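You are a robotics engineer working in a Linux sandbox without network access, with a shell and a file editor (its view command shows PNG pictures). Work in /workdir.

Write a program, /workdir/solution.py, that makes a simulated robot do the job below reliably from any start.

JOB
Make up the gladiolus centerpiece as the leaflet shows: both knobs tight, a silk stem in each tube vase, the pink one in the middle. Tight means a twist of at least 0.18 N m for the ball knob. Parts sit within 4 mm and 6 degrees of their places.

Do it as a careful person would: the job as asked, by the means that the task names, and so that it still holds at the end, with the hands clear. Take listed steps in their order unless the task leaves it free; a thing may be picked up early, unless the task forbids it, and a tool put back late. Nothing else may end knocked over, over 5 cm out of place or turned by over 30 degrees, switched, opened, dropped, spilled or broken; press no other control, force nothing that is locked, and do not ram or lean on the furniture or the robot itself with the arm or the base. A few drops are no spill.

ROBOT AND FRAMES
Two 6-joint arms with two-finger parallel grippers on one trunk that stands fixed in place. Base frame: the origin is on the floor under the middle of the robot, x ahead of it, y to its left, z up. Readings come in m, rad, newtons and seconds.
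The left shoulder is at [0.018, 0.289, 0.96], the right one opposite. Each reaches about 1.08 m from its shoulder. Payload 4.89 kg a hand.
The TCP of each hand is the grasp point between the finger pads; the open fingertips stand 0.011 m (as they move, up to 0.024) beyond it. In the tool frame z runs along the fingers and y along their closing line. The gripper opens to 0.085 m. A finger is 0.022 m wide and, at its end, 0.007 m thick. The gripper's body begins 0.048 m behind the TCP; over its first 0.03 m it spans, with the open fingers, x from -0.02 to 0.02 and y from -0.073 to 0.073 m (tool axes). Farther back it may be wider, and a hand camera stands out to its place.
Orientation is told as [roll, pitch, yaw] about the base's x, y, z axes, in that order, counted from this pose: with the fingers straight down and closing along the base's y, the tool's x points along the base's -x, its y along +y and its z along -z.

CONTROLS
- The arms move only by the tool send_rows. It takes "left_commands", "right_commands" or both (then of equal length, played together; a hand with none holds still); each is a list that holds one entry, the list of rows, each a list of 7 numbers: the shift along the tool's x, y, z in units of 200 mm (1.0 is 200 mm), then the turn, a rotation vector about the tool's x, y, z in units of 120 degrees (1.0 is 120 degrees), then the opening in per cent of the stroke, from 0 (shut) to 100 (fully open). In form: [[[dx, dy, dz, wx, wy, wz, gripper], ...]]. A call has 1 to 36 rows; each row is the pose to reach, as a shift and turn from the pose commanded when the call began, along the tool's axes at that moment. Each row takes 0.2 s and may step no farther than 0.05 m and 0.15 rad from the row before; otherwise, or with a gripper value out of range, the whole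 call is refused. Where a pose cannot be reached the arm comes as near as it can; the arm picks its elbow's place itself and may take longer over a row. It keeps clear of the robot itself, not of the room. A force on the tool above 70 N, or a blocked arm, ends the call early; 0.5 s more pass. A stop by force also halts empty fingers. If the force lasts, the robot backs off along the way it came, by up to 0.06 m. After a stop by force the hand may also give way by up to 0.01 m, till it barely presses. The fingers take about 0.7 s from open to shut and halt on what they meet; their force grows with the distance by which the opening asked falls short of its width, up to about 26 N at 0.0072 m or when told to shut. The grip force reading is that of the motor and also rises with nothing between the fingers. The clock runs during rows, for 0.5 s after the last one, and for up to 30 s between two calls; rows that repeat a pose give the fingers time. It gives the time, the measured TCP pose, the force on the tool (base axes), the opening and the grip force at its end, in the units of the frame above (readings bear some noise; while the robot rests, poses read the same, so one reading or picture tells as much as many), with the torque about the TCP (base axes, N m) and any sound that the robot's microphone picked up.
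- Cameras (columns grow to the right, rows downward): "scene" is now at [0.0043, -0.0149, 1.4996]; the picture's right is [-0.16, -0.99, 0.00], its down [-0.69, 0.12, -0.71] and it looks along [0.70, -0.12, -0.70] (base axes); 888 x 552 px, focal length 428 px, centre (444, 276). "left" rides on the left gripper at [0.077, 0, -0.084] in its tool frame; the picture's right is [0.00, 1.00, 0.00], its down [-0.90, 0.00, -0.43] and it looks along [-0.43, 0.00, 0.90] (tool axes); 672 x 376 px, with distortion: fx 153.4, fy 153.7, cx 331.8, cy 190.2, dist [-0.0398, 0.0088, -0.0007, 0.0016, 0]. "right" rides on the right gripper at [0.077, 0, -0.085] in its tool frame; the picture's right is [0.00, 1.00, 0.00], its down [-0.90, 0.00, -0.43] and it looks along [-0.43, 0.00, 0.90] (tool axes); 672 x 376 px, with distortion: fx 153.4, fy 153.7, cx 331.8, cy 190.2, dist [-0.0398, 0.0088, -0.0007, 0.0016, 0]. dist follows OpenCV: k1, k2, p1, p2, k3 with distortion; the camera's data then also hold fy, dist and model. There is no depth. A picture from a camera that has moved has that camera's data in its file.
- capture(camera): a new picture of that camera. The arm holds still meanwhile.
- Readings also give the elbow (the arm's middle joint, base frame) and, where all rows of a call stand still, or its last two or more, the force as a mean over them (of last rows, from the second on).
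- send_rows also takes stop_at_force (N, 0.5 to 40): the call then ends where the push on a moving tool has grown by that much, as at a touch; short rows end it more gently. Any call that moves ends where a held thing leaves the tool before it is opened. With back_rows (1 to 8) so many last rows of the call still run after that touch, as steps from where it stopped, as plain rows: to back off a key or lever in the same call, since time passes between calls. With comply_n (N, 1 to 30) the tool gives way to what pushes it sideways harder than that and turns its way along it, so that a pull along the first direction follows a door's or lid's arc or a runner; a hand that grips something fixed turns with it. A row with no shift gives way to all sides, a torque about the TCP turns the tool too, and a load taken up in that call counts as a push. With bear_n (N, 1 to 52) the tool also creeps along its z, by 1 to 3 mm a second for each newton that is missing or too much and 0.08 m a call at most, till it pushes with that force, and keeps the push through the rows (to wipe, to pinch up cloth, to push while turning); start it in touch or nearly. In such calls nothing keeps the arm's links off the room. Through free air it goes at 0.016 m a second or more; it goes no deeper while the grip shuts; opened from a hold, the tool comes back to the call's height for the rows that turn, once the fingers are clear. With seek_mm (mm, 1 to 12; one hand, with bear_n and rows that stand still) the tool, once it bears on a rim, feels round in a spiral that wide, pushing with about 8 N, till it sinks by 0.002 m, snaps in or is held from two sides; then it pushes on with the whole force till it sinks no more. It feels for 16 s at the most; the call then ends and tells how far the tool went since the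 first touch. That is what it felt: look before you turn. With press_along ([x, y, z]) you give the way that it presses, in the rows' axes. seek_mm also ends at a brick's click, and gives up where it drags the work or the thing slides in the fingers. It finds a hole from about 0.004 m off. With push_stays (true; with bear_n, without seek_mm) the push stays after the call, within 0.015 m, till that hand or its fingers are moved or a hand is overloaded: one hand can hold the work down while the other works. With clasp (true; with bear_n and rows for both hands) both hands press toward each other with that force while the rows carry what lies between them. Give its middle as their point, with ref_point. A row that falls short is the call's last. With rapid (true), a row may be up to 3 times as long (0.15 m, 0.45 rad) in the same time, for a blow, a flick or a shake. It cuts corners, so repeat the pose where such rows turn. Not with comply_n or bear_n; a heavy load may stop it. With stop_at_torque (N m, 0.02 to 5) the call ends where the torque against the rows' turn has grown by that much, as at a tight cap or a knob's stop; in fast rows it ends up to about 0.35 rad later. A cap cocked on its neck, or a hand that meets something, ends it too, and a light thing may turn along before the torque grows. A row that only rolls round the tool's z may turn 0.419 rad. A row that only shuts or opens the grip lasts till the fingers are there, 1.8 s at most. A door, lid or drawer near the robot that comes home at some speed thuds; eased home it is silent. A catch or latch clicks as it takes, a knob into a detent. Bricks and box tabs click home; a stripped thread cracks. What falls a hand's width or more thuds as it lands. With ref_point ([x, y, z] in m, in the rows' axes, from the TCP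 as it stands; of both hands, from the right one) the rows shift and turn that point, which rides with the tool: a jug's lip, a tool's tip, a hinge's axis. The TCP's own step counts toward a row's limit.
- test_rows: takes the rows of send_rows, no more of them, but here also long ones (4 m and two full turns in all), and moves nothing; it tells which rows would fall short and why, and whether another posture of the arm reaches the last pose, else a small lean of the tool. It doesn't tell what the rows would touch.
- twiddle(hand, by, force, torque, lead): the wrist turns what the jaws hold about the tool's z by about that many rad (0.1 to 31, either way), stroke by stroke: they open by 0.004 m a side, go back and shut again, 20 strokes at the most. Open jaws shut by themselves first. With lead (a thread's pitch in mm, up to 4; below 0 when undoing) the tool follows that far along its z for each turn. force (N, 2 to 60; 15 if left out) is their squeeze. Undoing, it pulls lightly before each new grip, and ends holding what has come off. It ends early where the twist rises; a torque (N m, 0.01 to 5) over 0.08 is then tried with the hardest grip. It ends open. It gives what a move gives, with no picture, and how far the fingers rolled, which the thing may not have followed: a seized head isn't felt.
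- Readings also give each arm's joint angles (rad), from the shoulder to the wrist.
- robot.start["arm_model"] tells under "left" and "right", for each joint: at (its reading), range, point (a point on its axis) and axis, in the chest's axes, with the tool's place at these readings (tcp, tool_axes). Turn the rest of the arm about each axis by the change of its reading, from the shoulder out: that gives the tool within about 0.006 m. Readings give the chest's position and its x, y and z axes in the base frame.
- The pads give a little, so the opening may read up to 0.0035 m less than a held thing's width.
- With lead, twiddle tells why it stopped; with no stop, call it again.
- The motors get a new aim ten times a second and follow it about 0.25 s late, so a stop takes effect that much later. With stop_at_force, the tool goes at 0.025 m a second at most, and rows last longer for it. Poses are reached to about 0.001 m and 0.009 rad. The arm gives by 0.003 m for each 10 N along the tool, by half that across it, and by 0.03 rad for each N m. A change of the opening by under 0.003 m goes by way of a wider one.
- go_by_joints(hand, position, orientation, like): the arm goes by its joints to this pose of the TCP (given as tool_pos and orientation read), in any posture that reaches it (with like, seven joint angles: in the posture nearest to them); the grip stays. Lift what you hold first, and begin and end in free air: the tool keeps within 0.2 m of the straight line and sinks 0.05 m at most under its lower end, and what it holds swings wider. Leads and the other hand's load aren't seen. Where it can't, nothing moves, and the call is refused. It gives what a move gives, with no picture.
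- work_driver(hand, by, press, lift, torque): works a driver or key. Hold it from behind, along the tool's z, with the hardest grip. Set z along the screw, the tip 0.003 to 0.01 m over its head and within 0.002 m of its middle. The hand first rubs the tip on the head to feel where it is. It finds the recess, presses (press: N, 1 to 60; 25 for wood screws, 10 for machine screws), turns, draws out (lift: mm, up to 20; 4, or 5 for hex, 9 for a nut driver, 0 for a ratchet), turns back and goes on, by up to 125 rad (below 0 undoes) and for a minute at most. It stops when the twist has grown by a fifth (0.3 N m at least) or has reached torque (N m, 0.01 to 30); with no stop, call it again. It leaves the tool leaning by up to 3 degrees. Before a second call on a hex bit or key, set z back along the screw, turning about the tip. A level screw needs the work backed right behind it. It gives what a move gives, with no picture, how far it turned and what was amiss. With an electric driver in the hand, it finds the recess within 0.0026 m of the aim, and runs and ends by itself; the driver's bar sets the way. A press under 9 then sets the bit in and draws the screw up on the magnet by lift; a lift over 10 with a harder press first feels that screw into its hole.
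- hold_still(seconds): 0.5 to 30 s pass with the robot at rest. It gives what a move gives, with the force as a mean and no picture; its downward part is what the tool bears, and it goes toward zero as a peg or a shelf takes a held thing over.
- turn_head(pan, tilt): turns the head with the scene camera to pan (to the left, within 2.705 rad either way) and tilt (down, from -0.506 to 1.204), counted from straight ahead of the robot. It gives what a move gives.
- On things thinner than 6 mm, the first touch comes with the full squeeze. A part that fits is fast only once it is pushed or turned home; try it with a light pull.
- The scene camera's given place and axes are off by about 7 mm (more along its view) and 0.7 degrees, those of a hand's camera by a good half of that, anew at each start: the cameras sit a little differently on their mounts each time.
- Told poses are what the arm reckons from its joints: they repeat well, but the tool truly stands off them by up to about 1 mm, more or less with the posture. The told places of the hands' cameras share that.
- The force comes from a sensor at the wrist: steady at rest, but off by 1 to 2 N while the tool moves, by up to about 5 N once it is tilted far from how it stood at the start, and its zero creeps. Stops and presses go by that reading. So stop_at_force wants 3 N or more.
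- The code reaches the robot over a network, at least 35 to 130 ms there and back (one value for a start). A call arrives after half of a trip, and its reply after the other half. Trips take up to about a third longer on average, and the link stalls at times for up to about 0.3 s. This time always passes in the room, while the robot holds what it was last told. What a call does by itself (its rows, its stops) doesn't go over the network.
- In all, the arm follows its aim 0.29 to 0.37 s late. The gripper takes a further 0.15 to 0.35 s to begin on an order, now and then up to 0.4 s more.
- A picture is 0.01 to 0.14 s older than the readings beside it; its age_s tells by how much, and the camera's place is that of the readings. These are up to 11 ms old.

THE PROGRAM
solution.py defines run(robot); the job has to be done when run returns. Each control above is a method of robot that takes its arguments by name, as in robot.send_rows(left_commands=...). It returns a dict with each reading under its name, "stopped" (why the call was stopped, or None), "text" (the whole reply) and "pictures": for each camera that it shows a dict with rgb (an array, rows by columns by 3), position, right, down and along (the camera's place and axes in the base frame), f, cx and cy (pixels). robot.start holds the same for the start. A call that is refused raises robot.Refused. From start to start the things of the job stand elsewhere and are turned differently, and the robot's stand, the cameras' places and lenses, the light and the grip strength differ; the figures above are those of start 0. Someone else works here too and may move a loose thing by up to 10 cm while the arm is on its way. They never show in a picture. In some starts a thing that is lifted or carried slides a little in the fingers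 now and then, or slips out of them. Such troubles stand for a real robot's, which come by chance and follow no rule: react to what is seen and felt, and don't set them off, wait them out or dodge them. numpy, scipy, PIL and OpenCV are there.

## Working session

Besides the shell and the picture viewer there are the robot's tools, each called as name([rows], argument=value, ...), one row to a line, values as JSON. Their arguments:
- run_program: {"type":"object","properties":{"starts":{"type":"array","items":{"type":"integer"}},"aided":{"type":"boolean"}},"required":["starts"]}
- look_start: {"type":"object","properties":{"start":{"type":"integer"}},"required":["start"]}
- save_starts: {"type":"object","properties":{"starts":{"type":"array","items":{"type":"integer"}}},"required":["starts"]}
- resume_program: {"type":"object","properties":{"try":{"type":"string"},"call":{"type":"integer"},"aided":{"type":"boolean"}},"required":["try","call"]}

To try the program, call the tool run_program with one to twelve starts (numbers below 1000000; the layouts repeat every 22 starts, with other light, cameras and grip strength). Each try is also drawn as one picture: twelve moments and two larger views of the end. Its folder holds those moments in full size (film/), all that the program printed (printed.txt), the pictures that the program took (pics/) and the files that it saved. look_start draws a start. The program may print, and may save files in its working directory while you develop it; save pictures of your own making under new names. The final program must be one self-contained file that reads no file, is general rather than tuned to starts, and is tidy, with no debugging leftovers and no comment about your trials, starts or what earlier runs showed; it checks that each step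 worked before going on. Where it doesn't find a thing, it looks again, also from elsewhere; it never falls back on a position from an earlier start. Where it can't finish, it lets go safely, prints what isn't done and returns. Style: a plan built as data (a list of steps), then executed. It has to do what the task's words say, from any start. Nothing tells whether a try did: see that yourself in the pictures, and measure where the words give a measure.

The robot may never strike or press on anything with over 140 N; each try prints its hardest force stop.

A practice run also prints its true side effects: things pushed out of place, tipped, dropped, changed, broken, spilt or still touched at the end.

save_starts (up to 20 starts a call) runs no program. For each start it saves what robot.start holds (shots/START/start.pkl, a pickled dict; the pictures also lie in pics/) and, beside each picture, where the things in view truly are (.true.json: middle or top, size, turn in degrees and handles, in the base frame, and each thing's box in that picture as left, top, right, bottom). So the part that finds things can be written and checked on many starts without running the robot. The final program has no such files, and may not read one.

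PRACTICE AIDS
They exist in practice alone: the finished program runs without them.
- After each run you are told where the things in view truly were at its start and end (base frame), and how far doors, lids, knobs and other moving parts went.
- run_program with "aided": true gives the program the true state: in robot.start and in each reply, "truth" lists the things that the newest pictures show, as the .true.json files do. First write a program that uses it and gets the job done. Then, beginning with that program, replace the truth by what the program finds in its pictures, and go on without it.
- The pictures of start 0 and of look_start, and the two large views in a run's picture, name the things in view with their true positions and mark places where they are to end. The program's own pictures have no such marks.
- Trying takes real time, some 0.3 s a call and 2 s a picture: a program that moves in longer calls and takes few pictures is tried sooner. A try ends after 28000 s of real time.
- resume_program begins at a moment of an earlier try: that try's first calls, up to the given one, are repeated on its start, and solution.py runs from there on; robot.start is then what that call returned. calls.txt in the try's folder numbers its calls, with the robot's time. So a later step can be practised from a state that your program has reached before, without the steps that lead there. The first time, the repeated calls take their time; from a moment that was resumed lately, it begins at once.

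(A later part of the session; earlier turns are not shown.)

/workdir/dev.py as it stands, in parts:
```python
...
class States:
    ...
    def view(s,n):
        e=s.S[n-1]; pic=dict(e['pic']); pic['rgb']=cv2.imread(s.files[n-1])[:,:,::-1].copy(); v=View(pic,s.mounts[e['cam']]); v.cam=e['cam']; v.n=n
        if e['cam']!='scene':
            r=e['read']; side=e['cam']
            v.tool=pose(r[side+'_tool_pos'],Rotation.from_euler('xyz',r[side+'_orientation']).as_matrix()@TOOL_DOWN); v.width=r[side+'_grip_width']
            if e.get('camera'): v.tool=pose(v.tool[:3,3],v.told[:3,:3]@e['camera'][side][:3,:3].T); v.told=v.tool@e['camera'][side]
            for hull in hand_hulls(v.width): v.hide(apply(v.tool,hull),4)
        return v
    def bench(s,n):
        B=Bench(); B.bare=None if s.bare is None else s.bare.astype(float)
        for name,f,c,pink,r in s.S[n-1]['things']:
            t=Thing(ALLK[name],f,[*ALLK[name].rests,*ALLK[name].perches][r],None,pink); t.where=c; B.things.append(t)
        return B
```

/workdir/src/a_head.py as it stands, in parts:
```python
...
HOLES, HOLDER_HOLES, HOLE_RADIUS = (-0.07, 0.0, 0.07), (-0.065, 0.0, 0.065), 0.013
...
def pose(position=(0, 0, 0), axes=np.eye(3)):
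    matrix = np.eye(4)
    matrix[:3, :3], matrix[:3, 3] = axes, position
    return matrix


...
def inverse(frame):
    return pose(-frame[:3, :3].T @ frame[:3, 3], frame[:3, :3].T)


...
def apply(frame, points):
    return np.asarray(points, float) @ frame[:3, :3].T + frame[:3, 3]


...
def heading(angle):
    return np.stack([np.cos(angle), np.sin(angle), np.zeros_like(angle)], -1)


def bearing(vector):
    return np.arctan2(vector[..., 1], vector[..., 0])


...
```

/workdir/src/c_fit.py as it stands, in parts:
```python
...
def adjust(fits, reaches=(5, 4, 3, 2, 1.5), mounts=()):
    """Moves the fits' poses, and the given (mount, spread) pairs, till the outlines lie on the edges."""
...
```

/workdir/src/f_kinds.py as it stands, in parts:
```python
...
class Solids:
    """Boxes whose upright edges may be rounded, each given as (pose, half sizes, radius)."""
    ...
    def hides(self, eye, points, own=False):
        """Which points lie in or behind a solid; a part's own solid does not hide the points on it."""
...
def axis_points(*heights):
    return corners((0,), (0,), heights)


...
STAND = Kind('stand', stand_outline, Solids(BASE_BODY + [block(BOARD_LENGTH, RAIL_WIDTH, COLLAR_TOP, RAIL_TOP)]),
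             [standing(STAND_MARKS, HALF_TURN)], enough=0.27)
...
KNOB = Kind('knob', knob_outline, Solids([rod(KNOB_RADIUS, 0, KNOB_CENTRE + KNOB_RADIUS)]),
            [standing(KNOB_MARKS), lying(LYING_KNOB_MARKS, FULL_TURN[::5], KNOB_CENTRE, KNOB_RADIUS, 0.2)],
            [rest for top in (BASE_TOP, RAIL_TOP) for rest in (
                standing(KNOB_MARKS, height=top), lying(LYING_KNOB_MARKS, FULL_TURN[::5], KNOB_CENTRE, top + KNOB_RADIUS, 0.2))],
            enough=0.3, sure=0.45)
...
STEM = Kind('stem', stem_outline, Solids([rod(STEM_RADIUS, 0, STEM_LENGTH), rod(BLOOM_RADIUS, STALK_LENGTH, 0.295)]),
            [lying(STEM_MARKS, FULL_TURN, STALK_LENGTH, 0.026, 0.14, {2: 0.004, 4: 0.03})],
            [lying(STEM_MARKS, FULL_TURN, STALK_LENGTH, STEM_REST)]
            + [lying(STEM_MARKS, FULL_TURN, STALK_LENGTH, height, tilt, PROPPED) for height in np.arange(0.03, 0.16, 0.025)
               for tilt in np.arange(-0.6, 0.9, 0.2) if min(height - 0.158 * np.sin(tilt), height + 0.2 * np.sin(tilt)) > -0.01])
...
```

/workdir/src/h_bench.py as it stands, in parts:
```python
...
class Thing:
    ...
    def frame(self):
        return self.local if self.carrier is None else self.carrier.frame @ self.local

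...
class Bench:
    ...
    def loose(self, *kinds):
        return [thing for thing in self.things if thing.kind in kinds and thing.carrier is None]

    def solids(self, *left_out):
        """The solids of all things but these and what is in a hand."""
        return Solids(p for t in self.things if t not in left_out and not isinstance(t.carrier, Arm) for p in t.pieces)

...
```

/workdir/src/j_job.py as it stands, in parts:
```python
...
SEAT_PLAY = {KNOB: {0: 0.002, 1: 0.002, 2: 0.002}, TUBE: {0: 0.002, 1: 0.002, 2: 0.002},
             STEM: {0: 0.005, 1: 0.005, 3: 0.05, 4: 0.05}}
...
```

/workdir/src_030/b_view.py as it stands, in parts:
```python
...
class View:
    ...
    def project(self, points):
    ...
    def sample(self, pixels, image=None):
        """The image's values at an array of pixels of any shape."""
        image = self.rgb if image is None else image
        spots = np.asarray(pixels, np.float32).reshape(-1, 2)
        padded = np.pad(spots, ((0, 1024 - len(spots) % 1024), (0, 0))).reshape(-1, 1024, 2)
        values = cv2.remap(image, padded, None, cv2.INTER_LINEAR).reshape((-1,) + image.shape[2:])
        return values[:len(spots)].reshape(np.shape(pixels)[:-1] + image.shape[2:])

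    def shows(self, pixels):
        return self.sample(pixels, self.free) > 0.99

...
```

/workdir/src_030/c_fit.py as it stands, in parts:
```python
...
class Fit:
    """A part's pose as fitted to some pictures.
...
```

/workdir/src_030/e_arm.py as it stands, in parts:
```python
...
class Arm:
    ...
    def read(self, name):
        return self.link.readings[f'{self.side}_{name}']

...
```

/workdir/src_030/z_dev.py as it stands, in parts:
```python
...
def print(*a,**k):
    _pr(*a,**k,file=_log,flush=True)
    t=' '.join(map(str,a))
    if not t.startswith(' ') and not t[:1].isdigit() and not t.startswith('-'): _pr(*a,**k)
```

View /workdir/v/a.png

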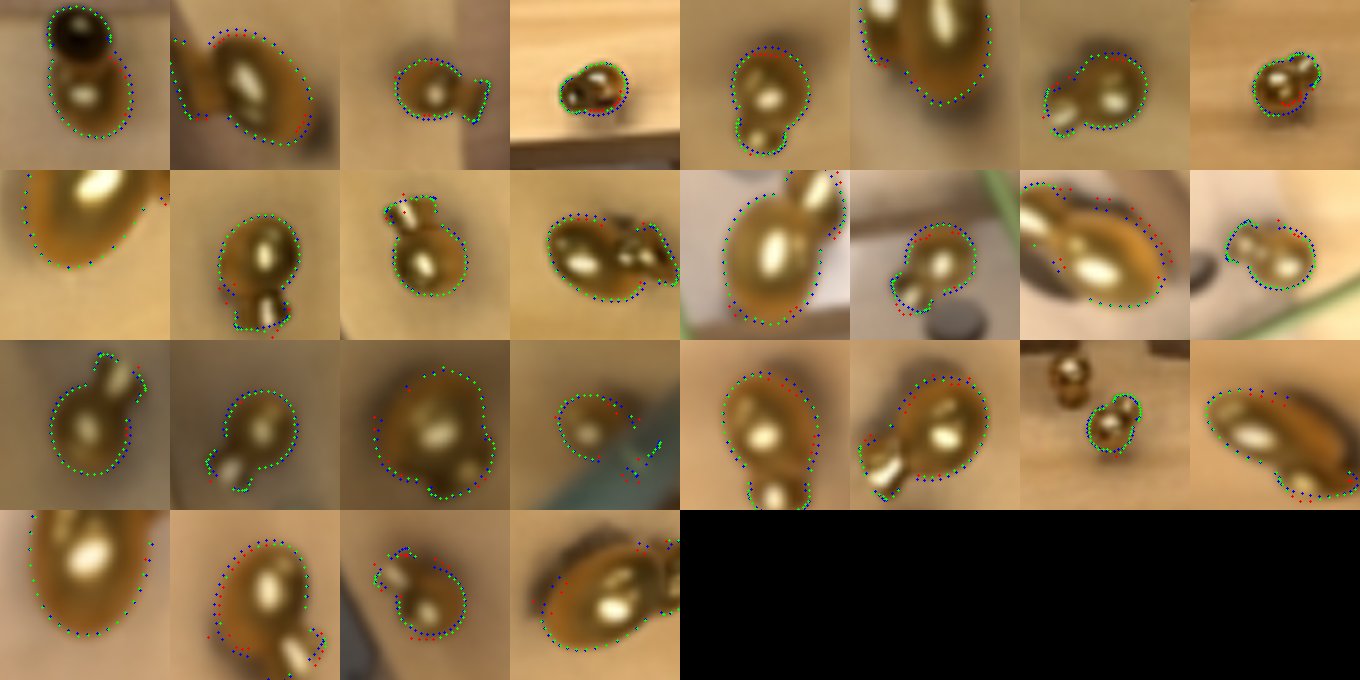

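```bash
cd /workdir; awk '/STEP stand a tube/{f=1} f' runs/030_start11/log.txt | cut -c1-190 | head -90; grep -h -B4 "slipped" runs/030_start7/log.txt runs/030_start12/log.txt runs/031_start17/log.txt | cut -c1-200
```

```text
0.10/9 0.06/10 0.07/10 0.02/9 0.09/7 0.06/7 0.13/7 0.12/7 0.13/8 0.19/8 0.16/8 0.20/8 0.22/8 0.20/8 0.27/6  692.6 STEP stand a tube vase in the far hole call 194 cpu 18
 692.6  take tube vase left c2.0 p0.60 x-0.003 r0.00 (0.8385 0.3611 0.7400 y0.0) -> (0.8383 -0.1445 0.7524 y145.5)
 697.8   confirm p37 tube vase True a0.62 n96 d2.3 (0.8394 0.3590 0.7400 y0.0)
 704.6   confirm p38 tube vase True a0.64 n96 d0.2 (0.8393 0.3589 0.7400 y0.0)
 709.2   gripped w0.0244 24.0 [0.  0.6 0.1] call 203
 711.5   in hand p39 a0.67/0.67 n59 [-0.2 -0.3  0. ] [-2.  1.  0.]
 719.3   in hand p40 a0.91/0.91 n59 [-0.4 -0.4  0.3] [-2. -1.  0.]
 719.3   confirm p40 stand True a0.80 n192 d1.2 (0.7812 -0.1047 0.7403 y145.3)
 723.8   in hand p41 a0.71/0.71 n59 [-1.  -0.4 -0.2] [-2.  4.  0.]
 723.8   confirm p41 stand True a0.83 n90 d0.1 (0.7812 -0.1046 0.7403 y145.3)
 731.8   lower to 0.096: False 0.0964 [ 0.5  0.5 -1.1]
 731.8   in hand p42 a0.87/0.87 n28 [-0.5 -0.5  0. ] [-2.  2.  0.]
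 731.8   confirm p42 stand True a0.74 n82 d0.2 (0.7813 -0.1046 0.7403 y145.3)
 738.7   lower to 0.008: True 0.0117 [0.9 0.6 0.5]
 742.2   in place p43 tube vase True a0.90 n37 [-0.4 -0.1 -1.1]
 742.2 STEP stand a tube vase in the middle hole call 220 cpu 18
 742.2  take tube vase left c1.6 p0.40 x-0.002 r0.00 (0.8440 0.3088 0.7400 y0.0) -> (0.7813 -0.1046 0.7523 y145.3)
 747.1   confirm p44 tube vase True a0.92 n96 d1.2 (0.8451 0.3083 0.7400 y0.0)
 754.1   confirm p45 tube vase True a0.82 n96 d0.2 (0.8451 0.3085 0.7400 y0.0)
 758.9   gripped w0.0248 23.3 [-0.3  0.7 -0.1] call 229
 761.2   in hand p46 a0.91/0.91 n67 [ 0.8 -0.  -0.9] [-1. -4. -0.]
 771.1   in hand p47 a0.88/0.88 n67 [ 0.4 -0.  -0.1] [-1. -0. -0.]
 771.1   confirm p47 stand True a0.84 n200 d0.5 (0.7809 -0.1046 0.7403 y145.2)
 775.5   in hand p48 a0.82/0.81 n66 [ 0.6  0.1 -0.9] [-0. -5. -0.]
 775.5   confirm p48 stand True a0.61 n109 d0.1 (0.7808 -0.1046 0.7403 y145.3)
 783.8   lower to 0.096: False 0.0960 [ 0.3  0.4 -0.7]
 783.8   in hand p49 a0.80/0.79 n36 [-0.4  0.1 -0.7] [ 0.  0. -0.]
 783.8   confirm p49 stand True a0.66 n99 d0.7 (0.7811 -0.1047 0.7403 y145.5)
 794.8   lower to 0.008: False 0.0111 [0.  0.4 4.4]
 798.9   in place p50 tube vase True a0.63 n37 [-0.1  0.1 -0.6]
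 798.9 STEP stand a tube vase in the near hole call 250 cpu 19
 798.9  take tube vase left c2.4 p1.00 x-0.005 r0.00 (1.0249 0.0014 0.7400 y0.0) -> (0.7234 -0.0650 0.7523 y145.5)
 803.0   confirm p51 tube vase True a0.90 n96 d2.0 (1.0266 0.0003 0.7400 y0.0)
 809.8   confirm p52 tube vase True a0.85 n71 d0.1 (1.0265 0.0003 0.7400 y0.0)
 814.3   gripped w0.0244 23.9 [ 0.4 -0.2 -1.1] call 259
 816.7   in hand p53 a0.73/0.73 n61 [-3.3  1.6 -1.8] [ 7. 13. -0.]
 823.8   in hand p54 a0.79/0.86 n61 [-2.9  1.6 -2.1] [ 9. 14. -0.]
 823.8   confirm p54 stand True a0.83 n120 d0.9 (0.7807 -0.1046 0.7403 y145.2)
 829.3   in hand p55 a0.70/0.61 n61 [-2.8  1.6 -1. ] [ 8. 10. -0.]
 829.3   confirm p55 stand True a0.64 n46 d0.2 (0.7807 -0.1045 0.7402 y145.2)
 833.5   lower to 0.096: False 0.0966 [ 0.6  0.6 -1.6]
 833.5   in hand p56 a0.87/0.77 n26 [-2.4  1.5  0.1] [ 6.  9. -0.]
 833.5   confirm p56 stand True a0.73 n28 d0.5 (0.7806 -0.1047 0.7403 y145.1)
 844.0   lower to 0.008: True 0.0257 [ 1.   0.5 -0.4]
 852.7   in hand p57 a0.00/0.00 n0 [-3.5  1.7  0.1] [ 8. 17. -0.]
 854.1   lower to 0.008: True 0.0257 [ 1.7  0.4 -0.9]
 862.9   in hand p58 a0.00/0.00 n0 [-3.5  1.7  0.1] [ 8. 17. -0.]
 864.3   lower to 0.008: True 0.0253 [ 1.2  0.2 -0.4]
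 872.7   in hand p59 a0.00/0.00 n0 [-3.5  1.7  0.1] [ 8. 17. -0.]
 874.1   lower to 0.008: True 0.0248 [ 1.1  0.2 -0.2]
 883.2   in hand p60 a0.00/0.00 n0 [-3.5  1.7  0.1] [ 8. 17. -0.]
 884.6   lower to 0.008: True 0.0245 [ 0.6  0.  -0.1]
 894.0   in hand p61 a0.00/0.00 n0 [-3.5  1.7  0.1] [ 8. 17. -0.]
stand a tube vase in the near hole: the tube vase does not go into its socket
 898.2   in hand p62 a0.68/0.72 n60 [-6.5  1.3 -1.5] [ 5. 30. -0.]
 904.0   in hand p63 a0.85/0.83 n61 [-6.   1.3 -2.4] [ 6. 29. -0.]
 904.0   confirm p63 stand True a0.83 n124 d2.3 (0.7795 -0.1028 0.7402 y145.1)
 909.4   in hand p64 a0.69/0.65 n61 [-6.4  1.2 -1.4] [ 5. 30. -0.]
 909.4   confirm p64 stand True a0.66 n44 d0.0 (0.7795 -0.1028 0.7402 y145.1)
 913.7   lower to 0.096: False 0.0963 [ 0.6  0.6 -1.6]
 913.7   in hand p65 a0.83/0.81 n28 [-4.3  1.2  0.2] [ 5. 15. -0.]
 913.7   confirm p65 stand True a0.77 n27 d0.5 (0.7794 -0.1030 0.7402 y145.0)
 920.1   lower to 0.008: True 0.0233 [ 0.3  0.2 -0.2]
 928.9   in hand p66 a0.00/0.00 n0 [-6.6  1.   0.2] [ 3. 33. -0.]
 930.3   lower to 0.008: True 0.0231 [ 1.5 -0.2 -0.6]
 939.5   in hand p67 a0.00/0.00 n0 [-6.6  1.   0.2] [ 3. 33. -0.]
 940.8   lower to 0.008: True 0.0230 [ 1.2  0.1 -0.5]
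 949.3   in hand p68 a0.00/0.00 n0 [-6.6  1.   0.2] [ 3. 33. -0.]
 950.7   lower to 0.008: True 0.0225 [ 1.1 -1.3 -0.7]
 959.8   in hand p69 a0.00/0.00 n0 [-6.6  1.   0.2] [ 3. 33. -0.]
 961.2   lower to 0.008: True 0.0223 [ 0.9  0.  -0.9]
 970.8   in hand p70 a0.43/0.00 n0 [ 0.2  0.1 -0. ] [ 0. -1. -0.]
stand a tube vase in the near hole: the tube vase does not go into its socket
 980.7   SOUND heard: thud
 980.7   in hand p71 a0.05/0.05 n59 [ 0.2  0.1 -0. ] [ 0. -1. -0.]
 982.4   !! call 326 stopped in row 6 (left hand): the force on the tool passed its limit at 70 N (the readings are from after the stop); the commanded pose is now the measured one [0.7763, 
 983.6   !! call 327 stopped in row 4 (left hand): the force on the tool passed its limit at 70 N (the readings are from after the stop); the commanded pose is now the measured one [0.7762, 
 984.9   !! call 328 stopped in row 4 (left hand): the force on the tool passed its limit at 70 N (the readings are from after the stop); the commanded pose is now the measured one [0.7745, 
 986.1   !! call 329 stopped in row 4 (left hand): the force on the tool passed its limit at 70 N (the readings are from after the stop); the commanded pose is now the measured one [0.7765, 
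 986.9   lower to -0.006: True 0.0435 [ 0.1 -0.8  2.3]
stand a tube vase in the near hole: the tube vase found no footing
 992.3   in hand p72 a0.21/0.21 n59 [ 0.2  0.1 -0. ] [ 0. -1. -0.]
 994.0   !! call 334 stopped in row 6 (left hand): the force on the tool passed its limit at 70 N (the readings are from after the stop); the commanded pose is now the measured one [0.7747, 
 995.4   !! call 335 stopped in row 5 (left hand): the force on the tool passed its limit at 70 N (the readings are from after the stop); the commanded pose is now the measured one [0.777, 0
 996.4   !! call 336 stopped in row 3 (left hand): the force on the tool passed its limit at 70 N (the readings are from after the stop); the commanded pose is now the measured one [0.777, 0
 997.7   !! call 337 stopped in row 4 (left hand): the force on the tool passed its limit at 70 N (the readings are from after the stop); the commanded pose is now the measured one [0.7759, 
 998.3   lower to -0.006: True 0.0435 [ 0.1 -0.9  1.3]
stand a tube vase in the near hole: the tube vase found no footing
1003.7   in hand p73 a0.10/0.14 n59 [ 0.2  0.1 -0. ] [ 0. -1. -0.]
1005.4   !! call 342 stopped in row 6 (left hand): the force on the tool passed its limit at 70 N (the readings are from after the stop); the commanded pose is now the measured one [0.7761, 
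 142.9   gripped w0.0252 44.1 [-0.4  0.5  0.7] call 63
 145.2   in hand p21 a0.60/0.60 n6 [0.3 0.1 0.2] [-0.  0.  0.]
 147.9   SOUND heard: thud
 147.9   !! call 66 stopped in row 11 (right hand): the held thing left the tool; the commanded pose is now the measured one [0.4507, 0.631, 1.1498] [0.6618, 0.1111, 0.9611]
screw a knob onto the far post: the knob has slipped out of the right hand
--
 135.6   gripped w0.0252 37.8 [0.4 0.1 0.4] call 58
 138.0   in hand p20 a0.64/0.64 n7 [0.4 0.1 0.4] [-0.  0.  0.]
 141.4   SOUND heard: thud
 141.4   !! call 61 stopped in row 13 (right hand): the held thing left the tool; the commanded pose is now the measured one [0.4489, 0.6319, 1.1479] [0.6685, 0.0333, 0.9635]
screw a knob onto the far post: the knob has slipped out of the right hand
--
 210.2   confirm p30 knob True a0.77 n27 d0.9 (0.7271 0.0676 0.7400 y0.0)
 216.9   confirm p31 knob True a0.74 n27 d0.9 (0.7275 0.0684 0.7400 y0.0)
 221.8   gripped w0.0244 37.9 [ 0.3 -0.6  0.5] call 90
 227.0   !! call 92 stopped in row 11 (right hand): the held thing left the tool; the commanded pose is now the measured one [0.4498, 0.6297, 1.1503] [0.6442, -0.0034, 0.8235]
screw a knob onto the far post: the knob has slipped out of the right hand
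--
 190.8   confirm p23 knob True a0.65 n27 d0.3 (0.6788 0.3463 0.7400 y0.0)
 195.6   gripped w0.0247 43.3 [0.7 0.3 0.4] call 84
 197.9   in hand p24 a0.60/0.60 n6 [0.3 0.  0.5] [-0.  0.  0.]
 200.5   !! call 87 stopped in row 7 (left hand): the held thing left the tool; the commanded pose is now the measured one [0.6755, 0.3466, 0.9587] [0.451, -0.6299, 1.1509]
failed the knob has slipped out of the left hand
```

```bash
cd /workdir && grep -h "in place" runs/02[78]_start*/log.txt runs/030_start*/log.txt 2>/dev/null | cut -c18-80 | sort -k2,2 -s | awk '{printf "%s | ", $0; if (NR%3==0) print ""}'; echo; grep -h "lower to 0.008" runs/028_start*/log.txt runs/030_start*/log.txt | awk '{printf "%s:%s ", $5,$6}'; echo; grep -h "lower to 0.096" runs/028_start*/log.txt runs/030_start*/log.txt | awk '{printf "%s:%s ", $5,$6}'; echo;  grep -h "lower to 0.104" runs/028_start*/log.txt runs/03[01]_start*/log.txt | awk '{printf "%s:%s ", $5,$6}'; echo;  grep -h "lower to 0.122" runs/028_start*/log.txt runs/03[01]_start*/log.txt | awk '{printf "%s:%s ", $5,$6}'; echo; grep -h "lower to 0.037" runs/028_start*/log.txt runs/03[01]_start*/log.txt | awk '{printf "%s:%s ", $5,$6}'
```

```text
 p23 knob True a0.59 n28 [ 0.7 -0.1 -0.4] |  p33 knob True a0.75 n28 [-2.3  0.8  0.1] |  p77 knob True a0.78 n14 [-0.6 -0.6  0.1] | 
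 p77 knob True a0.87 n27 [ 0.  -0.2  0.2] |  p38 knob True a0.61 n27 [-0.5 -1.4  0.5] |  p45 knob True a0.58 n27 [-2.7  2.9 -1.5] | 
 p89 knob True a0.00 n0 [0. 0. 0.] |  p89 knob True a0.48 n27 [0.  0.3 0.1] |  p24 knob True a0.74 n27 [-1.2 -1.5 -1.3] | 
 p31 knob True a0.66 n28 [-1.9  0.5 -0.6] |  p88 knob True a0.00 n0 [0. 0. 0.] |  p88 knob True a0.47 n26 [ 0.1 -0.5 -0.1] | 
 p24 knob False a0.14 n28 [ 0.8 -0.2  0.3] |  p48 knob True a0.40 n27 [2.  2.9 1.4] |  p24 knob True a0.59 n28 [ 0.  -0.2 -0.3] | 
 p38 knob True a0.56 n28 [-1.   1.9 -1. ] |  p166 knob True a0.00 n0 [0. 0. 0.] |  p166 knob True a0.77 n26 [-0.5 -0.4 -0.6] | 
 p26 knob True a0.59 n28 [ 0.4 -1.6 -0.5] |  p34 knob True a0.56 n28 [-0.7 -0.5 -0.5] |  p24 knob True a0.50 n28 [ 0.4 -1.5 -0.5] | 
 p35 knob True a0.78 n28 [-0.4  3.5 -0.5] |  p80 knob True a0.00 n0 [0. 0. 0.] |  p80 knob True a0.81 n27 [-0.1 -0.1 -0.2] | 
 p30 knob True a0.51 n27 [-0.5 -0.  -0.5] |  p41 knob True a0.48 n27 [-0.8 -0.5 -0.5] |  p89 knob True a0.14 n3 [ 0.   0.2 -0. ] | 
 p89 knob True a0.67 n26 [-0.2 -0.2 -0. ] |  p45 knob True a0.75 n28 [-0.9  1.2 -0.9] |  p23 knob True a0.84 n27 [-0.6 -0.3 -0.7] | 
 p37 knob True a0.61 n27 [-1.6 -0.1 -0.8] |  p82 knob True a0.00 n0 [0. 0. 0.] |  p82 knob True a0.53 n26 [0.  0.1 0. ] | 
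 p24 knob True a0.70 n27 [-0.3  0.2 -0.2] |  p35 knob True a0.69 n28 [-1.8  0.6 -0.7] |  p80 knob True a0.00 n0 [0. 0. 0.] | 
 p80 knob True a0.60 n26 [-0.1 -0.2 -0.1] |  p62 stem True a0.40 n6 [0.  1.8 0. ] |  p69 stem True a0.40 n6 [-0.  2.  0.] | 
 p76 stem True a0.27 n6 [0.  0.2 0. ] |  p77 stem True a0.00 n0 [0. 0. 0.] |  p77 stem True a0.00 n0 [0. 0. 0.] | 
 p77 stem True a0.00 n0 [0. 0. 0.] |  p74 stem True a0.25 n4 [-0.  -0.3  0. ] |  p81 stem True a0.25 n4 [-0.  -1.5  0. ] | 
 p88 stem True a0.25 n4 [-0.   0.6  0. ] |  p89 stem True a0.00 n0 [0. 0. 0.] |  p89 stem True a0.00 n0 [0. 0. 0.] | 
 p89 stem True a0.00 n0 [0. 0. 0.] |  p73 stem True a0.59 n6 [ 0.  -1.8  0. ] |  p80 stem True a0.44 n5 [ 0.1 -1.6  0. ] | 
 p87 stem True a0.28 n6 [-0.   0.9  0. ] |  p88 stem True a0.00 n0 [0. 0. 0.] |  p88 stem True a0.00 n0 [0. 0. 0.] | 
 p88 stem True a0.00 n0 [0. 0. 0.] |  p151 stem True a0.40 n3 [0.1 1.8 0. ] |  p158 stem True a0.50 n4 [ 0.  -1.7  0. ] | 
 p165 stem True a0.38 n4 [-0.1 -1.8  0. ] |  p166 stem True a0.00 n0 [0. 0. 0.] |  p166 stem True a0.00 n0 [0. 0. 0.] | 
 p166 stem True a0.00 n0 [0. 0. 0.] |  p65 stem True a0.40 n6 [0.1 0.8 0. ] |  p72 stem True a0.40 n5 [ 0.  -0.8  0. ] | 
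 p79 stem True a0.32 n5 [-0.   0.8  0. ] |  p80 stem True a0.00 n0 [0. 0. 0.] |  p80 stem True a0.00 n0 [0. 0. 0.] | 
 p80 stem True a0.00 n0 [0. 0. 0.] |  p74 stem True a0.60 n6 [ 0.  -1.8  0. ] |  p81 stem True a0.30 n6 [0.1 1.8 0. ] | 
 p88 stem True a0.30 n6 [-0.   0.9  0. ] |  p89 stem True a0.00 n0 [0. 0. 0.] |  p89 stem True a0.00 n0 [0. 0. 0.] | 
 p89 stem True a0.00 n0 [0. 0. 0.] |  p67 stem True a0.40 n6 [-0.   2.1  0. ] |  p74 stem True a0.49 n6 [0.1 0.9 0. ] | 
 p81 stem True a0.60 n6 [-0.   1.9  0. ] |  p82 stem True a0.00 n0 [0. 0. 0.] |  p82 stem True a0.00 n0 [0. 0. 0.] | 
 p82 stem True a0.00 n0 [0. 0. 0.] |  p65 stem True a0.60 n6 [ 0.3 -1.   0. ] |  p72 stem True a0.50 n6 [0.1 0.6 0. ] | 
 p79 stem True a0.44 n6 [0.1 2.1 0. ] |  p80 stem True a0.00 n0 [0. 0. 0.] |  p80 stem True a0.00 n0 [0. 0. 0.] | 
 p80 stem True a0.00 n0 [0. 0. 0.] |  in the near hole: the stand does not stay in place |  in the near hole: the stand does not stay in place | 
 in the near hole: the stand does not stay in place |  p41 tube vase True a0.51 n37 [ 1.5 -0.4  1.4] |  p48 tube vase True a0.85 n54 [-0.2  0.1 -0.5] | 
 p55 tube vase True a0.82 n33 [ 0.2 -0.4 -0. ] |  p61 tube vase True a0.75 n33 [-0.1  0.   0. ] |  p68 tube vase True a0.70 n33 [-0.6  1.  -0. ] | 
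 p75 tube vase True a0.00 n0 [0. 0. 0.] |  p77 tube vase True a0.68 n30 [-0.3 -0.3 -0. ] |  p77 tube vase True a0.63 n26 [ 0.2 -0.5 -0. ] | 
 p77 tube vase True a0.72 n28 [-0.1 -0.1  0. ] |  p53 tube vase True a0.49 n38 [-1.6 -0.5 -1.1] |  p60 tube vase True a0.57 n39 [-1.5  0.3 -1. ] | 
 p67 tube vase True a0.72 n32 [-0.3 -1.4 -1.1] |  p73 tube vase True a0.65 n32 [-0.2  0.5 -0. ] |  p80 tube vase True a0.72 n34 [ 0.   0.8 -0. ] | 
 p87 tube vase True a0.00 n0 [0. 0. 0.] |  p89 tube vase True a0.00 n0 [0. 0. 0.] |  p89 tube vase True a0.11 n2 [ 0. -0. -0.] | 
 p89 tube vase True a0.60 n11 [-0.   0.2  0. ] |  p48 tube vase True a0.84 n37 [-0.4  0.1 -1. ] |  p55 tube vase True a0.61 n39 [-0.2  1.2 -1. ] | 
 p66 tube vase True a0.38 n37 [ 0.6 -0.   0.5] |  p72 tube vase True a0.67 n34 [ 0.2  0.3 -0. ] |  p79 tube vase True a0.78 n34 [ 0.3  1.  -0. ] | 
 p86 tube vase True a0.00 n0 [0. 0. 0.] |  p88 tube vase True a0.45 n7 [-0.1  0.6  0. ] |  p88 tube vase True a0.63 n7 [-0.2  0.3 -0. ] | 
 p88 tube vase True a0.67 n15 [-0.   0.2  0. ] |  p55 tube vase True a0.73 n37 [-1.1  0.1 -1.2] |  p62 tube vase True a0.60 n37 [-0.3 -0.  -1. ] | 
 p144 tube vase True a0.86 n38 [1.2 0.9 0.5] |  p150 tube vase True a0.84 n27 [-0.1  0.2 -0. ] |  p157 tube vase True a0.79 n35 [-0.9  0.4  0. ] | 
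 p164 tube vase True a0.72 n28 [-0.1  0.4 -0. ] |  p166 tube vase True a0.60 n6 [ 0. -0. -0.] |  p166 tube vase True a0.57 n6 [ 0.1 -0.3  0. ] | 
 p166 tube vase True a0.65 n14 [ 0.  -0.1 -0. ] |  p43 tube vase True a0.90 n37 [-0.4 -0.1 -1.1] |  p50 tube vase True a0.63 n37 [-0.1  0.1 -0.6] | 
 p44 tube vase True a0.80 n37 [-0.2 -0.3 -0.5] |  p51 tube vase True a0.63 n37 [ 0.1 -0.2 -0.2] |  p58 tube vase True a0.70 n38 [0.3 0.3 0.3] | 
 p64 tube vase True a0.54 n34 [ 0.1  0.5 -0. ] |  p71 tube vase True a0.78 n34 [ 0.6 -0.5 -0. ] |  p78 tube vase True a0.00 n0 [0. 0. 0.] | 
 p80 tube vase True a0.50 n8 [-0.1  0.3 -0. ] |  p80 tube vase True a0.67 n8 [-0.   0.1 -0. ] |  p80 tube vase True a0.75 n16 [-0.2  0.6  0. ] | 
 p50 tube vase True a0.65 n38 [-1.5  0.2 -0.9] |  p57 tube vase True a0.76 n38 [ 0.  -0.3 -0.1] |  p67 tube vase True a0.77 n38 [-0.6 -0.  -0.3] | 
 p73 tube vase True a0.46 n33 [ 0.2 -0.5 -0. ] |  p80 tube vase True a0.75 n34 [ 0.6 -0.3 -0. ] |  p87 tube vase True a0.61 n9 [-0.   0.3 -0. ] | 
 p89 tube vase True a0.65 n22 [-0. -0. -0.] |  p89 tube vase True a0.71 n21 [-0.1 -0.2  0. ] |  p89 tube vase True a0.77 n23 [-0.2 -0.3 -0. ] | 
 p46 tube vase True a0.80 n39 [-1.7 -0.4 -1.1] |  p53 tube vase True a0.63 n37 [-0.4  0.2 -0.9] |  p60 tube vase True a0.76 n33 [-0.2 -0.1 -1.1] | 
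 p66 tube vase True a0.67 n33 [-0.1  0.7 -0. ] |  p73 tube vase True a0.80 n33 [ 0.1  0.6 -0. ] |  p80 tube vase True a0.00 n0 [0. 0. 0.] | 
 p82 tube vase True a0.47 n6 [-0.   0.1  0. ] |  p82 tube vase True a0.57 n6 [-0.  0.  0.] |  p82 tube vase True a0.63 n15 [-0.   0.2  0. ] | 
 p44 tube vase True a0.57 n37 [1.4 0.4 1.2] |  p51 tube vase True a0.69 n54 [-0.  -0.  -0.8] |  p58 tube vase True a0.74 n33 [-0.3  0.5 -0.7] | 
 p64 tube vase True a0.58 n34 [-0.1  0.1  0. ] |  p71 tube vase True a0.82 n34 [ 0.8 -0.1 -0. ] |  p78 tube vase True a0.00 n0 [0. 0. 0.] | 
 p80 tube vase True a0.00 n0 [0. 0. 0.] |  p80 tube vase True a0.00 n0 [0. 0. 0.] |  p80 tube vase True a0.75 n12 [ 0.  -0.1  0. ] | 

True:0.0126 True:0.0117 True:0.0129 True:0.0171 True:0.0110 False:0.0112 True:0.0212 True:0.0105 True:0.0170 True:0.0163 True:0.0162 True:0.0163 True:0.0164 True:0.0125 True:0.0109 True:0.0244 True:0.0161 True:0.0121 True:0.0119 False:0.0108 True:0.0276 True:0.0242 True:0.0242 True:0.0111 True:0.0117 False:0.0111 True:0.0257 True:0.0257 True:0.0253 True:0.0248 True:0.0245 True:0.0233 True:0.0231 True:0.0230 True:0.0225 True:0.0223 True:0.0125 True:0.0203 True:0.0145 True:0.0106 True:0.0113 True:0.0110 True:0.0109 True:0.0116 True:0.0169 True:0.0112 True:0.0112 True:0.0117 True:0.0117 True:0.0121 
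False:0.0956 False:0.0956 False:0.0964 True:0.1108 False:0.0962 False:0.0959 False:0.0959 True:0.1217 False:0.0964 False:0.0964 True:0.1110 False:0.0957 False:0.0960 True:0.1194 True:0.1221 True:0.1208 True:0.1201 True:0.1234 False:0.0964 False:0.0962 False:0.0959 False:0.0964 False:0.0960 False:0.0966 False:0.0963 False:0.0963 False:0.0961 False:0.0964 False:0.0961 False:0.0963 False:0.0952 False:0.0964 False:0.0958 False:0.0959 False:0.0967 False:0.0960 False:0.0960 
True:0.1079 True:0.1291 True:0.1095 True:0.1094 True:0.1087 True:0.1088 True:0.1087 True:0.1084 True:0.1078 True:0.1088 True:0.1084 True:0.1093 True:0.1094 True:0.1097 True:0.1082 True:0.1086 True:0.1087 
True:0.1259 True:0.1265 True:0.1254 True:0.1249 True:0.1253 True:0.1257 True:0.1286 True:0.1269 True:0.1267 True:0.1264 True:0.1310 True:0.1311 True:0.1309 True:0.1292 True:0.1259 True:0.1266 True:0.1288 True:0.1289 True:0.1286 True:0.1286 True:0.1287 True:0.1286 True:0.1286 True:0.1287 True:0.1268 True:0.1284 True:0.1267 True:0.1259 True:0.1261 True:0.1259 True:0.1261 True:0.1257 True:0.1259 True:0.1257 
False:0.0370 False:0.0368 False:0.0371 False:0.0366 False:0.0365 False:0.0369 False:0.0366 False:0.0365 False:0.0368 False:0.0368 False:0.0370 False:0.0371 False:0.0374 False:0.0377 False:0.0375 False:0.0373 False:0.0366 False:0.0369 False:0.0370 False:0.0370 False:0.0373 False:0.0373 False:0.0366 False:0.0372 
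```

```bash
cd /workdir && grep -n "in place.*stem" runs/030_start[569]/log.txt | cut -c1-80 | head -20; python3 - <<'E'
exec(open('dev.py').read())
ims=[]
for run,ns in (('030_start5',(65,72,79,80)),('030_start9',(65,72,79,80))):
    S=States(run)
    for n in ns:
        n=min(n,len(S.files)); ims.append(cv2.resize(cv2.imread(S.files[n-1]),(672,376)))
cv2.imwrite('v/a.png',np.vstack([np.hstack(ims[i:i+2]) for i in range(0,8,2)]))
E
```

```text
runs/030_start5/log.txt:152: 916.6   in place p65 stem True a0.40 n6 [0.1 0.8 0.
runs/030_start5/log.txt:165: 971.6   in place p72 stem True a0.40 n5 [ 0.  -0.8 
runs/030_start5/log.txt:178:1020.3   in place p79 stem True a0.32 n5 [-0.   0.8 
runs/030_start5/log.txt:186:1027.3   in place p80 stem True a0.00 n0 [0. 0. 0.]
runs/030_start5/log.txt:187:1027.3   in place p80 stem True a0.00 n0 [0. 0. 0.]
runs/030_start5/log.txt:188:1027.3   in place p80 stem True a0.00 n0 [0. 0. 0.]
runs/030_start6/log.txt:160: 960.1   in place p74 stem True a0.60 n6 [ 0.  -1.8 
runs/030_start6/log.txt:173:1005.4   in place p81 stem True a0.30 n6 [0.1 1.8 0.
runs/030_start6/log.txt:186:1057.9   in place p88 stem True a0.30 n6 [-0.   0.9 
runs/030_start6/log.txt:194:1064.2   in place p89 stem True a0.00 n0 [0. 0. 0.]
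runs/030_start6/log.txt:195:1064.2   in place p89 stem True a0.00 n0 [0. 0. 0.]
runs/030_start6/log.txt:196:1064.2   in place p89 stem True a0.00 n0 [0. 0. 0.]
runs/030_start9/log.txt:141: 893.8   in place p65 stem True a0.60 n6 [ 0.3 -1.  
runs/030_start9/log.txt:154: 946.2   in place p72 stem True a0.50 n6 [0.1 0.6 0.
runs/030_start9/log.txt:167: 993.8   in place p79 stem True a0.44 n6 [0.1 2.1 0.
runs/030_start9/log.txt:175: 999.8   in place p80 stem True a0.00 n0 [0. 0. 0.]
runs/030_start9/log.txt:176: 999.8   in place p80 stem True a0.00 n0 [0. 0. 0.]
runs/030_start9/log.txt:177: 999.8   in place p80 stem True a0.00 n0 [0. 0. 0.]
```

View /workdir/v/a.png

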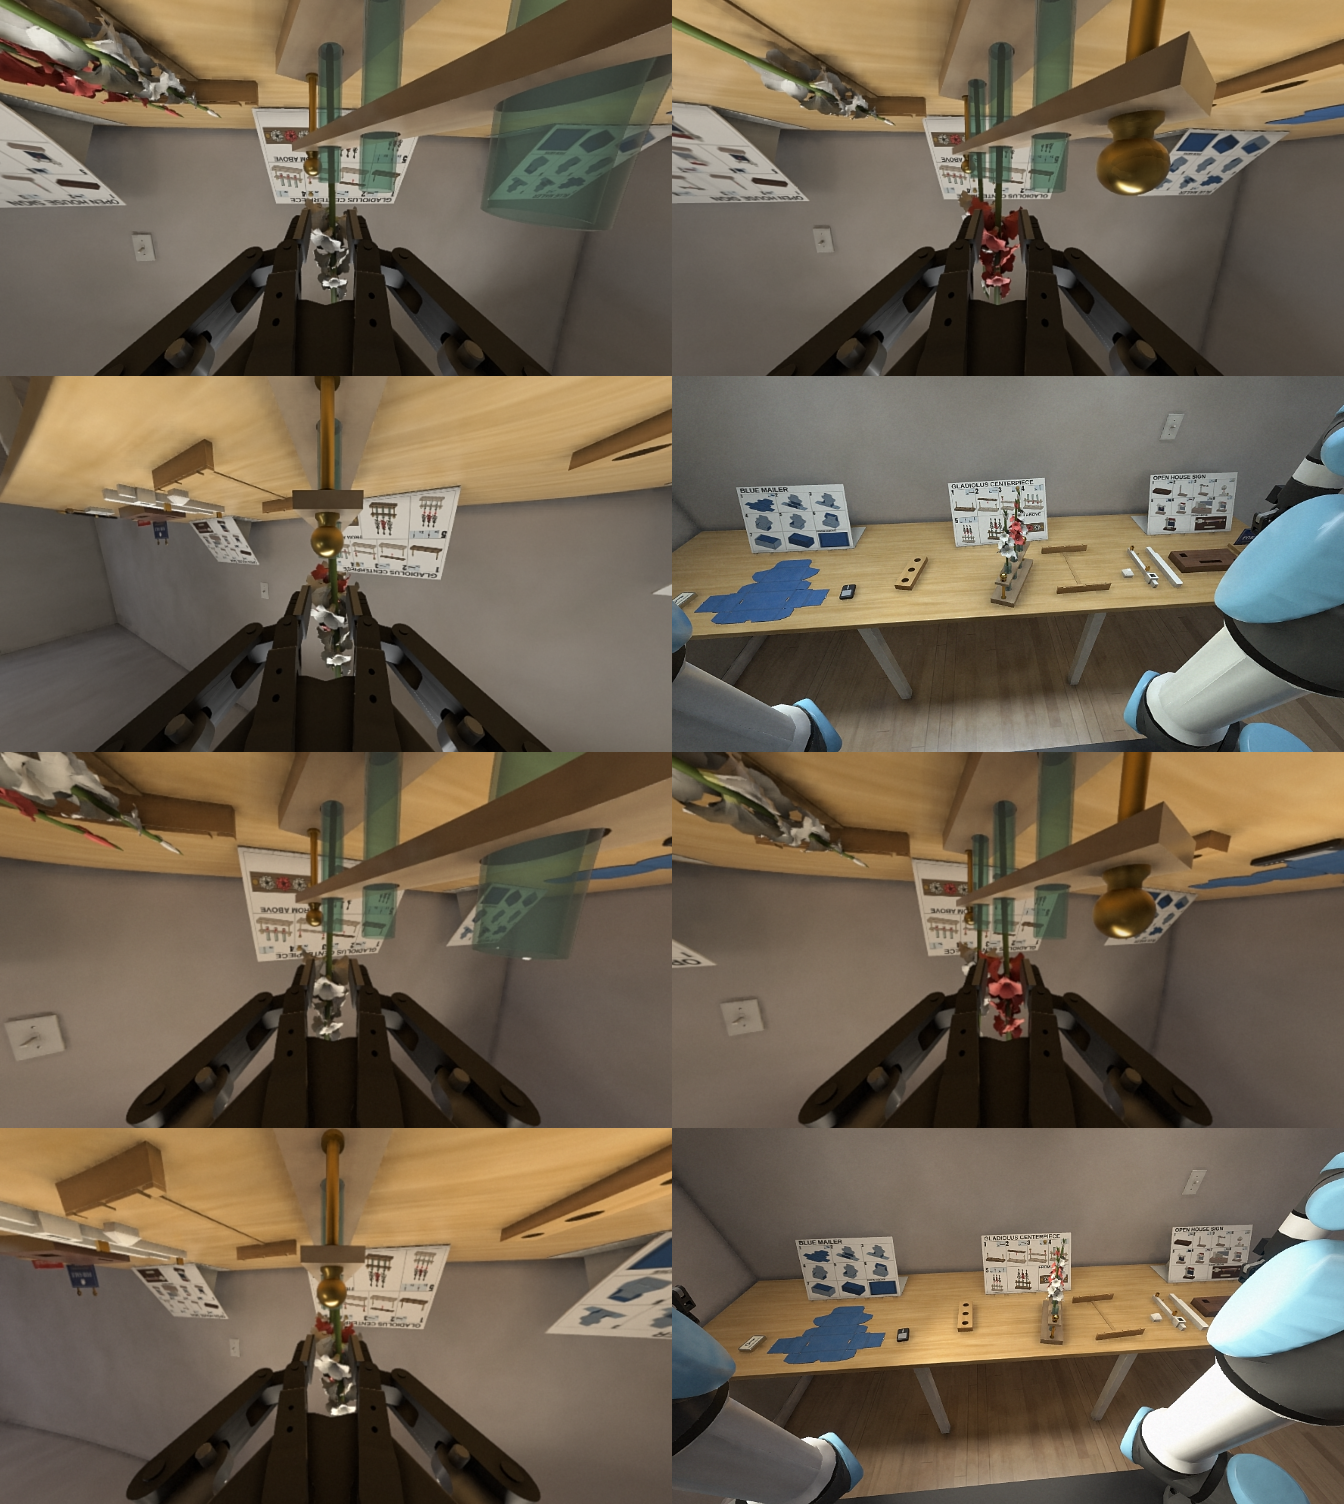

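```bash
cd /workdir && cat > t43.py <<'E'
exec(open('dev.py').read())
import re
def stalk(view,seat,solids):
    eye=apply(inverse(seat),view.eye); across=heading(bearing(eye)+np.pi/2)
    share=np.linspace(.1,1,24); axis=axis_points(*(share*.15))
    shown=~solids.hides(view.eye,apply(seat,axis))&view.shows(view.project(apply(seat,axis)))
    best=-1
    if shown.sum()<3: return 0,shown.sum()
    for low,high in itertools.product(np.arange(-.009,.0091,.0015),repeat=2):
        line=axis+(low+(high-low)*share)[:,None]*across
        l,m,r=(np.log(view.sample(view.project(apply(seat,line[shown]+s*across)))+8)@(0,-.3,1)*0+np.log(view.sample(view.project(apply(seat,line[shown]+s*across)))+8)[:,2] for s in(-.0062,0,.0062))
        best=max(best,np.median(np.minimum(l,r)-m))
    return best,shown.sum()
for s in (5,6,8,9,10):
    run='030_start%d'%s; S=States(run); ns=[int(m) for m in re.findall(r'in place p(\d+) stem',open(S.dir+'/log.txt').read())][:4]
    for k,n in enumerate(ns):
        v=S.view(n); B=S.bench(n); st=B.loose(STAND)[0]; out=''
        sol=Solids(p for t in B.things if t.kind in(STAND,KNOB) for p in t.pieces)
        for j,h in enumerate(HOLES):
            seat=st.frame@pose((h,0,.02)); f=adjust([Fit(STEM,seat,[v],SEAT_PLAY[STEM],sol,seat@pose(.07*Z))],(5,4,3,2,1.5))
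            c,m=stalk(v,seat,sol)
            out+=' | %s a%.2f n%2d c%.2f m%2d'%('+' if j<=k else '-',f.agreement,f.looked_for,c,m)
        print(run,n,out)
E
python3 t43.py
```

```text
030_start5 65  | + a0.58 n50 c0.50 m20 | - a0.17 n42 c0.07 m19 | - a0.07 n20 c0.23 m 9
030_start5 72  | + a0.28 n47 c0.53 m20 | + a0.79 n51 c0.49 m20 | - a0.07 n44 c0.06 m19
030_start5 79  | + a0.00 n 0 c0.00 m 0 | + a0.17 n 2 c0.00 m 1 | + a0.32 n 5 c0.00 m 2
030_start5 80  | + a0.43 n14 c0.18 m 9 | + a0.49 n24 c0.06 m 9 | + a0.47 n12 c0.37 m10
030_start6 74  | + a0.17 n47 c0.31 m19 | - a0.05 n40 c0.10 m17 | - a0.00 n20 c0.11 m 9
030_start6 81  | + a0.58 n51 c0.47 m20 | + a0.18 n49 c0.45 m20 | - a0.12 n40 c0.08 m18
030_start6 88  | + a0.00 n 0 c0.00 m 1 | + a0.20 n 4 c0.00 m 2 | + a0.29 n 6 c0.11 m 3
030_start6 89  | + a0.43 n34 c0.20 m16 | + a0.45 n33 c0.24 m16 | + a0.53 n31 c0.30 m16
030_start8 67  | + a0.23 n49 c0.46 m20 | - a0.07 n41 c0.06 m18 | - a0.04 n20 c0.06 m 9
030_start8 74  | + a0.27 n48 c0.50 m20 | + a0.34 n47 c0.45 m20 | - a0.05 n41 c0.06 m18
030_start8 81  | + a0.00 n 0 c0.00 m 1 | + a0.24 n 4 c0.00 m 2 | + a0.60 n 6 c0.68 m 3
030_start8 82  | + a0.28 n19 c0.09 m 9 | + a0.45 n18 c0.06 m 9 | + a0.38 n22 c0.30 m11
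030_start9 65  | + a0.70 n48 c0.40 m20 | - a0.14 n47 c0.08 m20 | - a0.10 n21 c0.09 m10
030_start9 72  | + a0.66 n47 c0.40 m20 | + a0.30 n48 c0.45 m20 | - a0.04 n47 c0.06 m20
030_start9 79  | + a0.00 n 0 c0.00 m 1 | + a0.17 n 2 c0.00 m 2 | + a0.26 n 6 c0.63 m 3
030_start9 80  | + a0.62 n14 c-0.03 m 9 | + a0.30 n12 c0.16 m 9 | + a0.38 n12 c0.34 m 8
030_start10 151  | + a0.49 n53 c0.48 m21 | - a0.12 n53 c0.13 m21 | - a0.04 n50 c0.12 m21
030_start10 158  | + a0.22 n53 c0.56 m22 | + a0.14 n54 c0.51 m22 | - a0.26 n51 c0.11 m22
030_start10 165  | + a0.17 n53 c0.68 m21 | + a0.17 n53 c0.56 m21 | + a0.26 n52 c0.41 m21
030_start10 166  | + a0.25 n12 c0.08 m 9 | + a0.26 n11 c0.10 m 9 | + a0.52 n19 c0.42 m10
```

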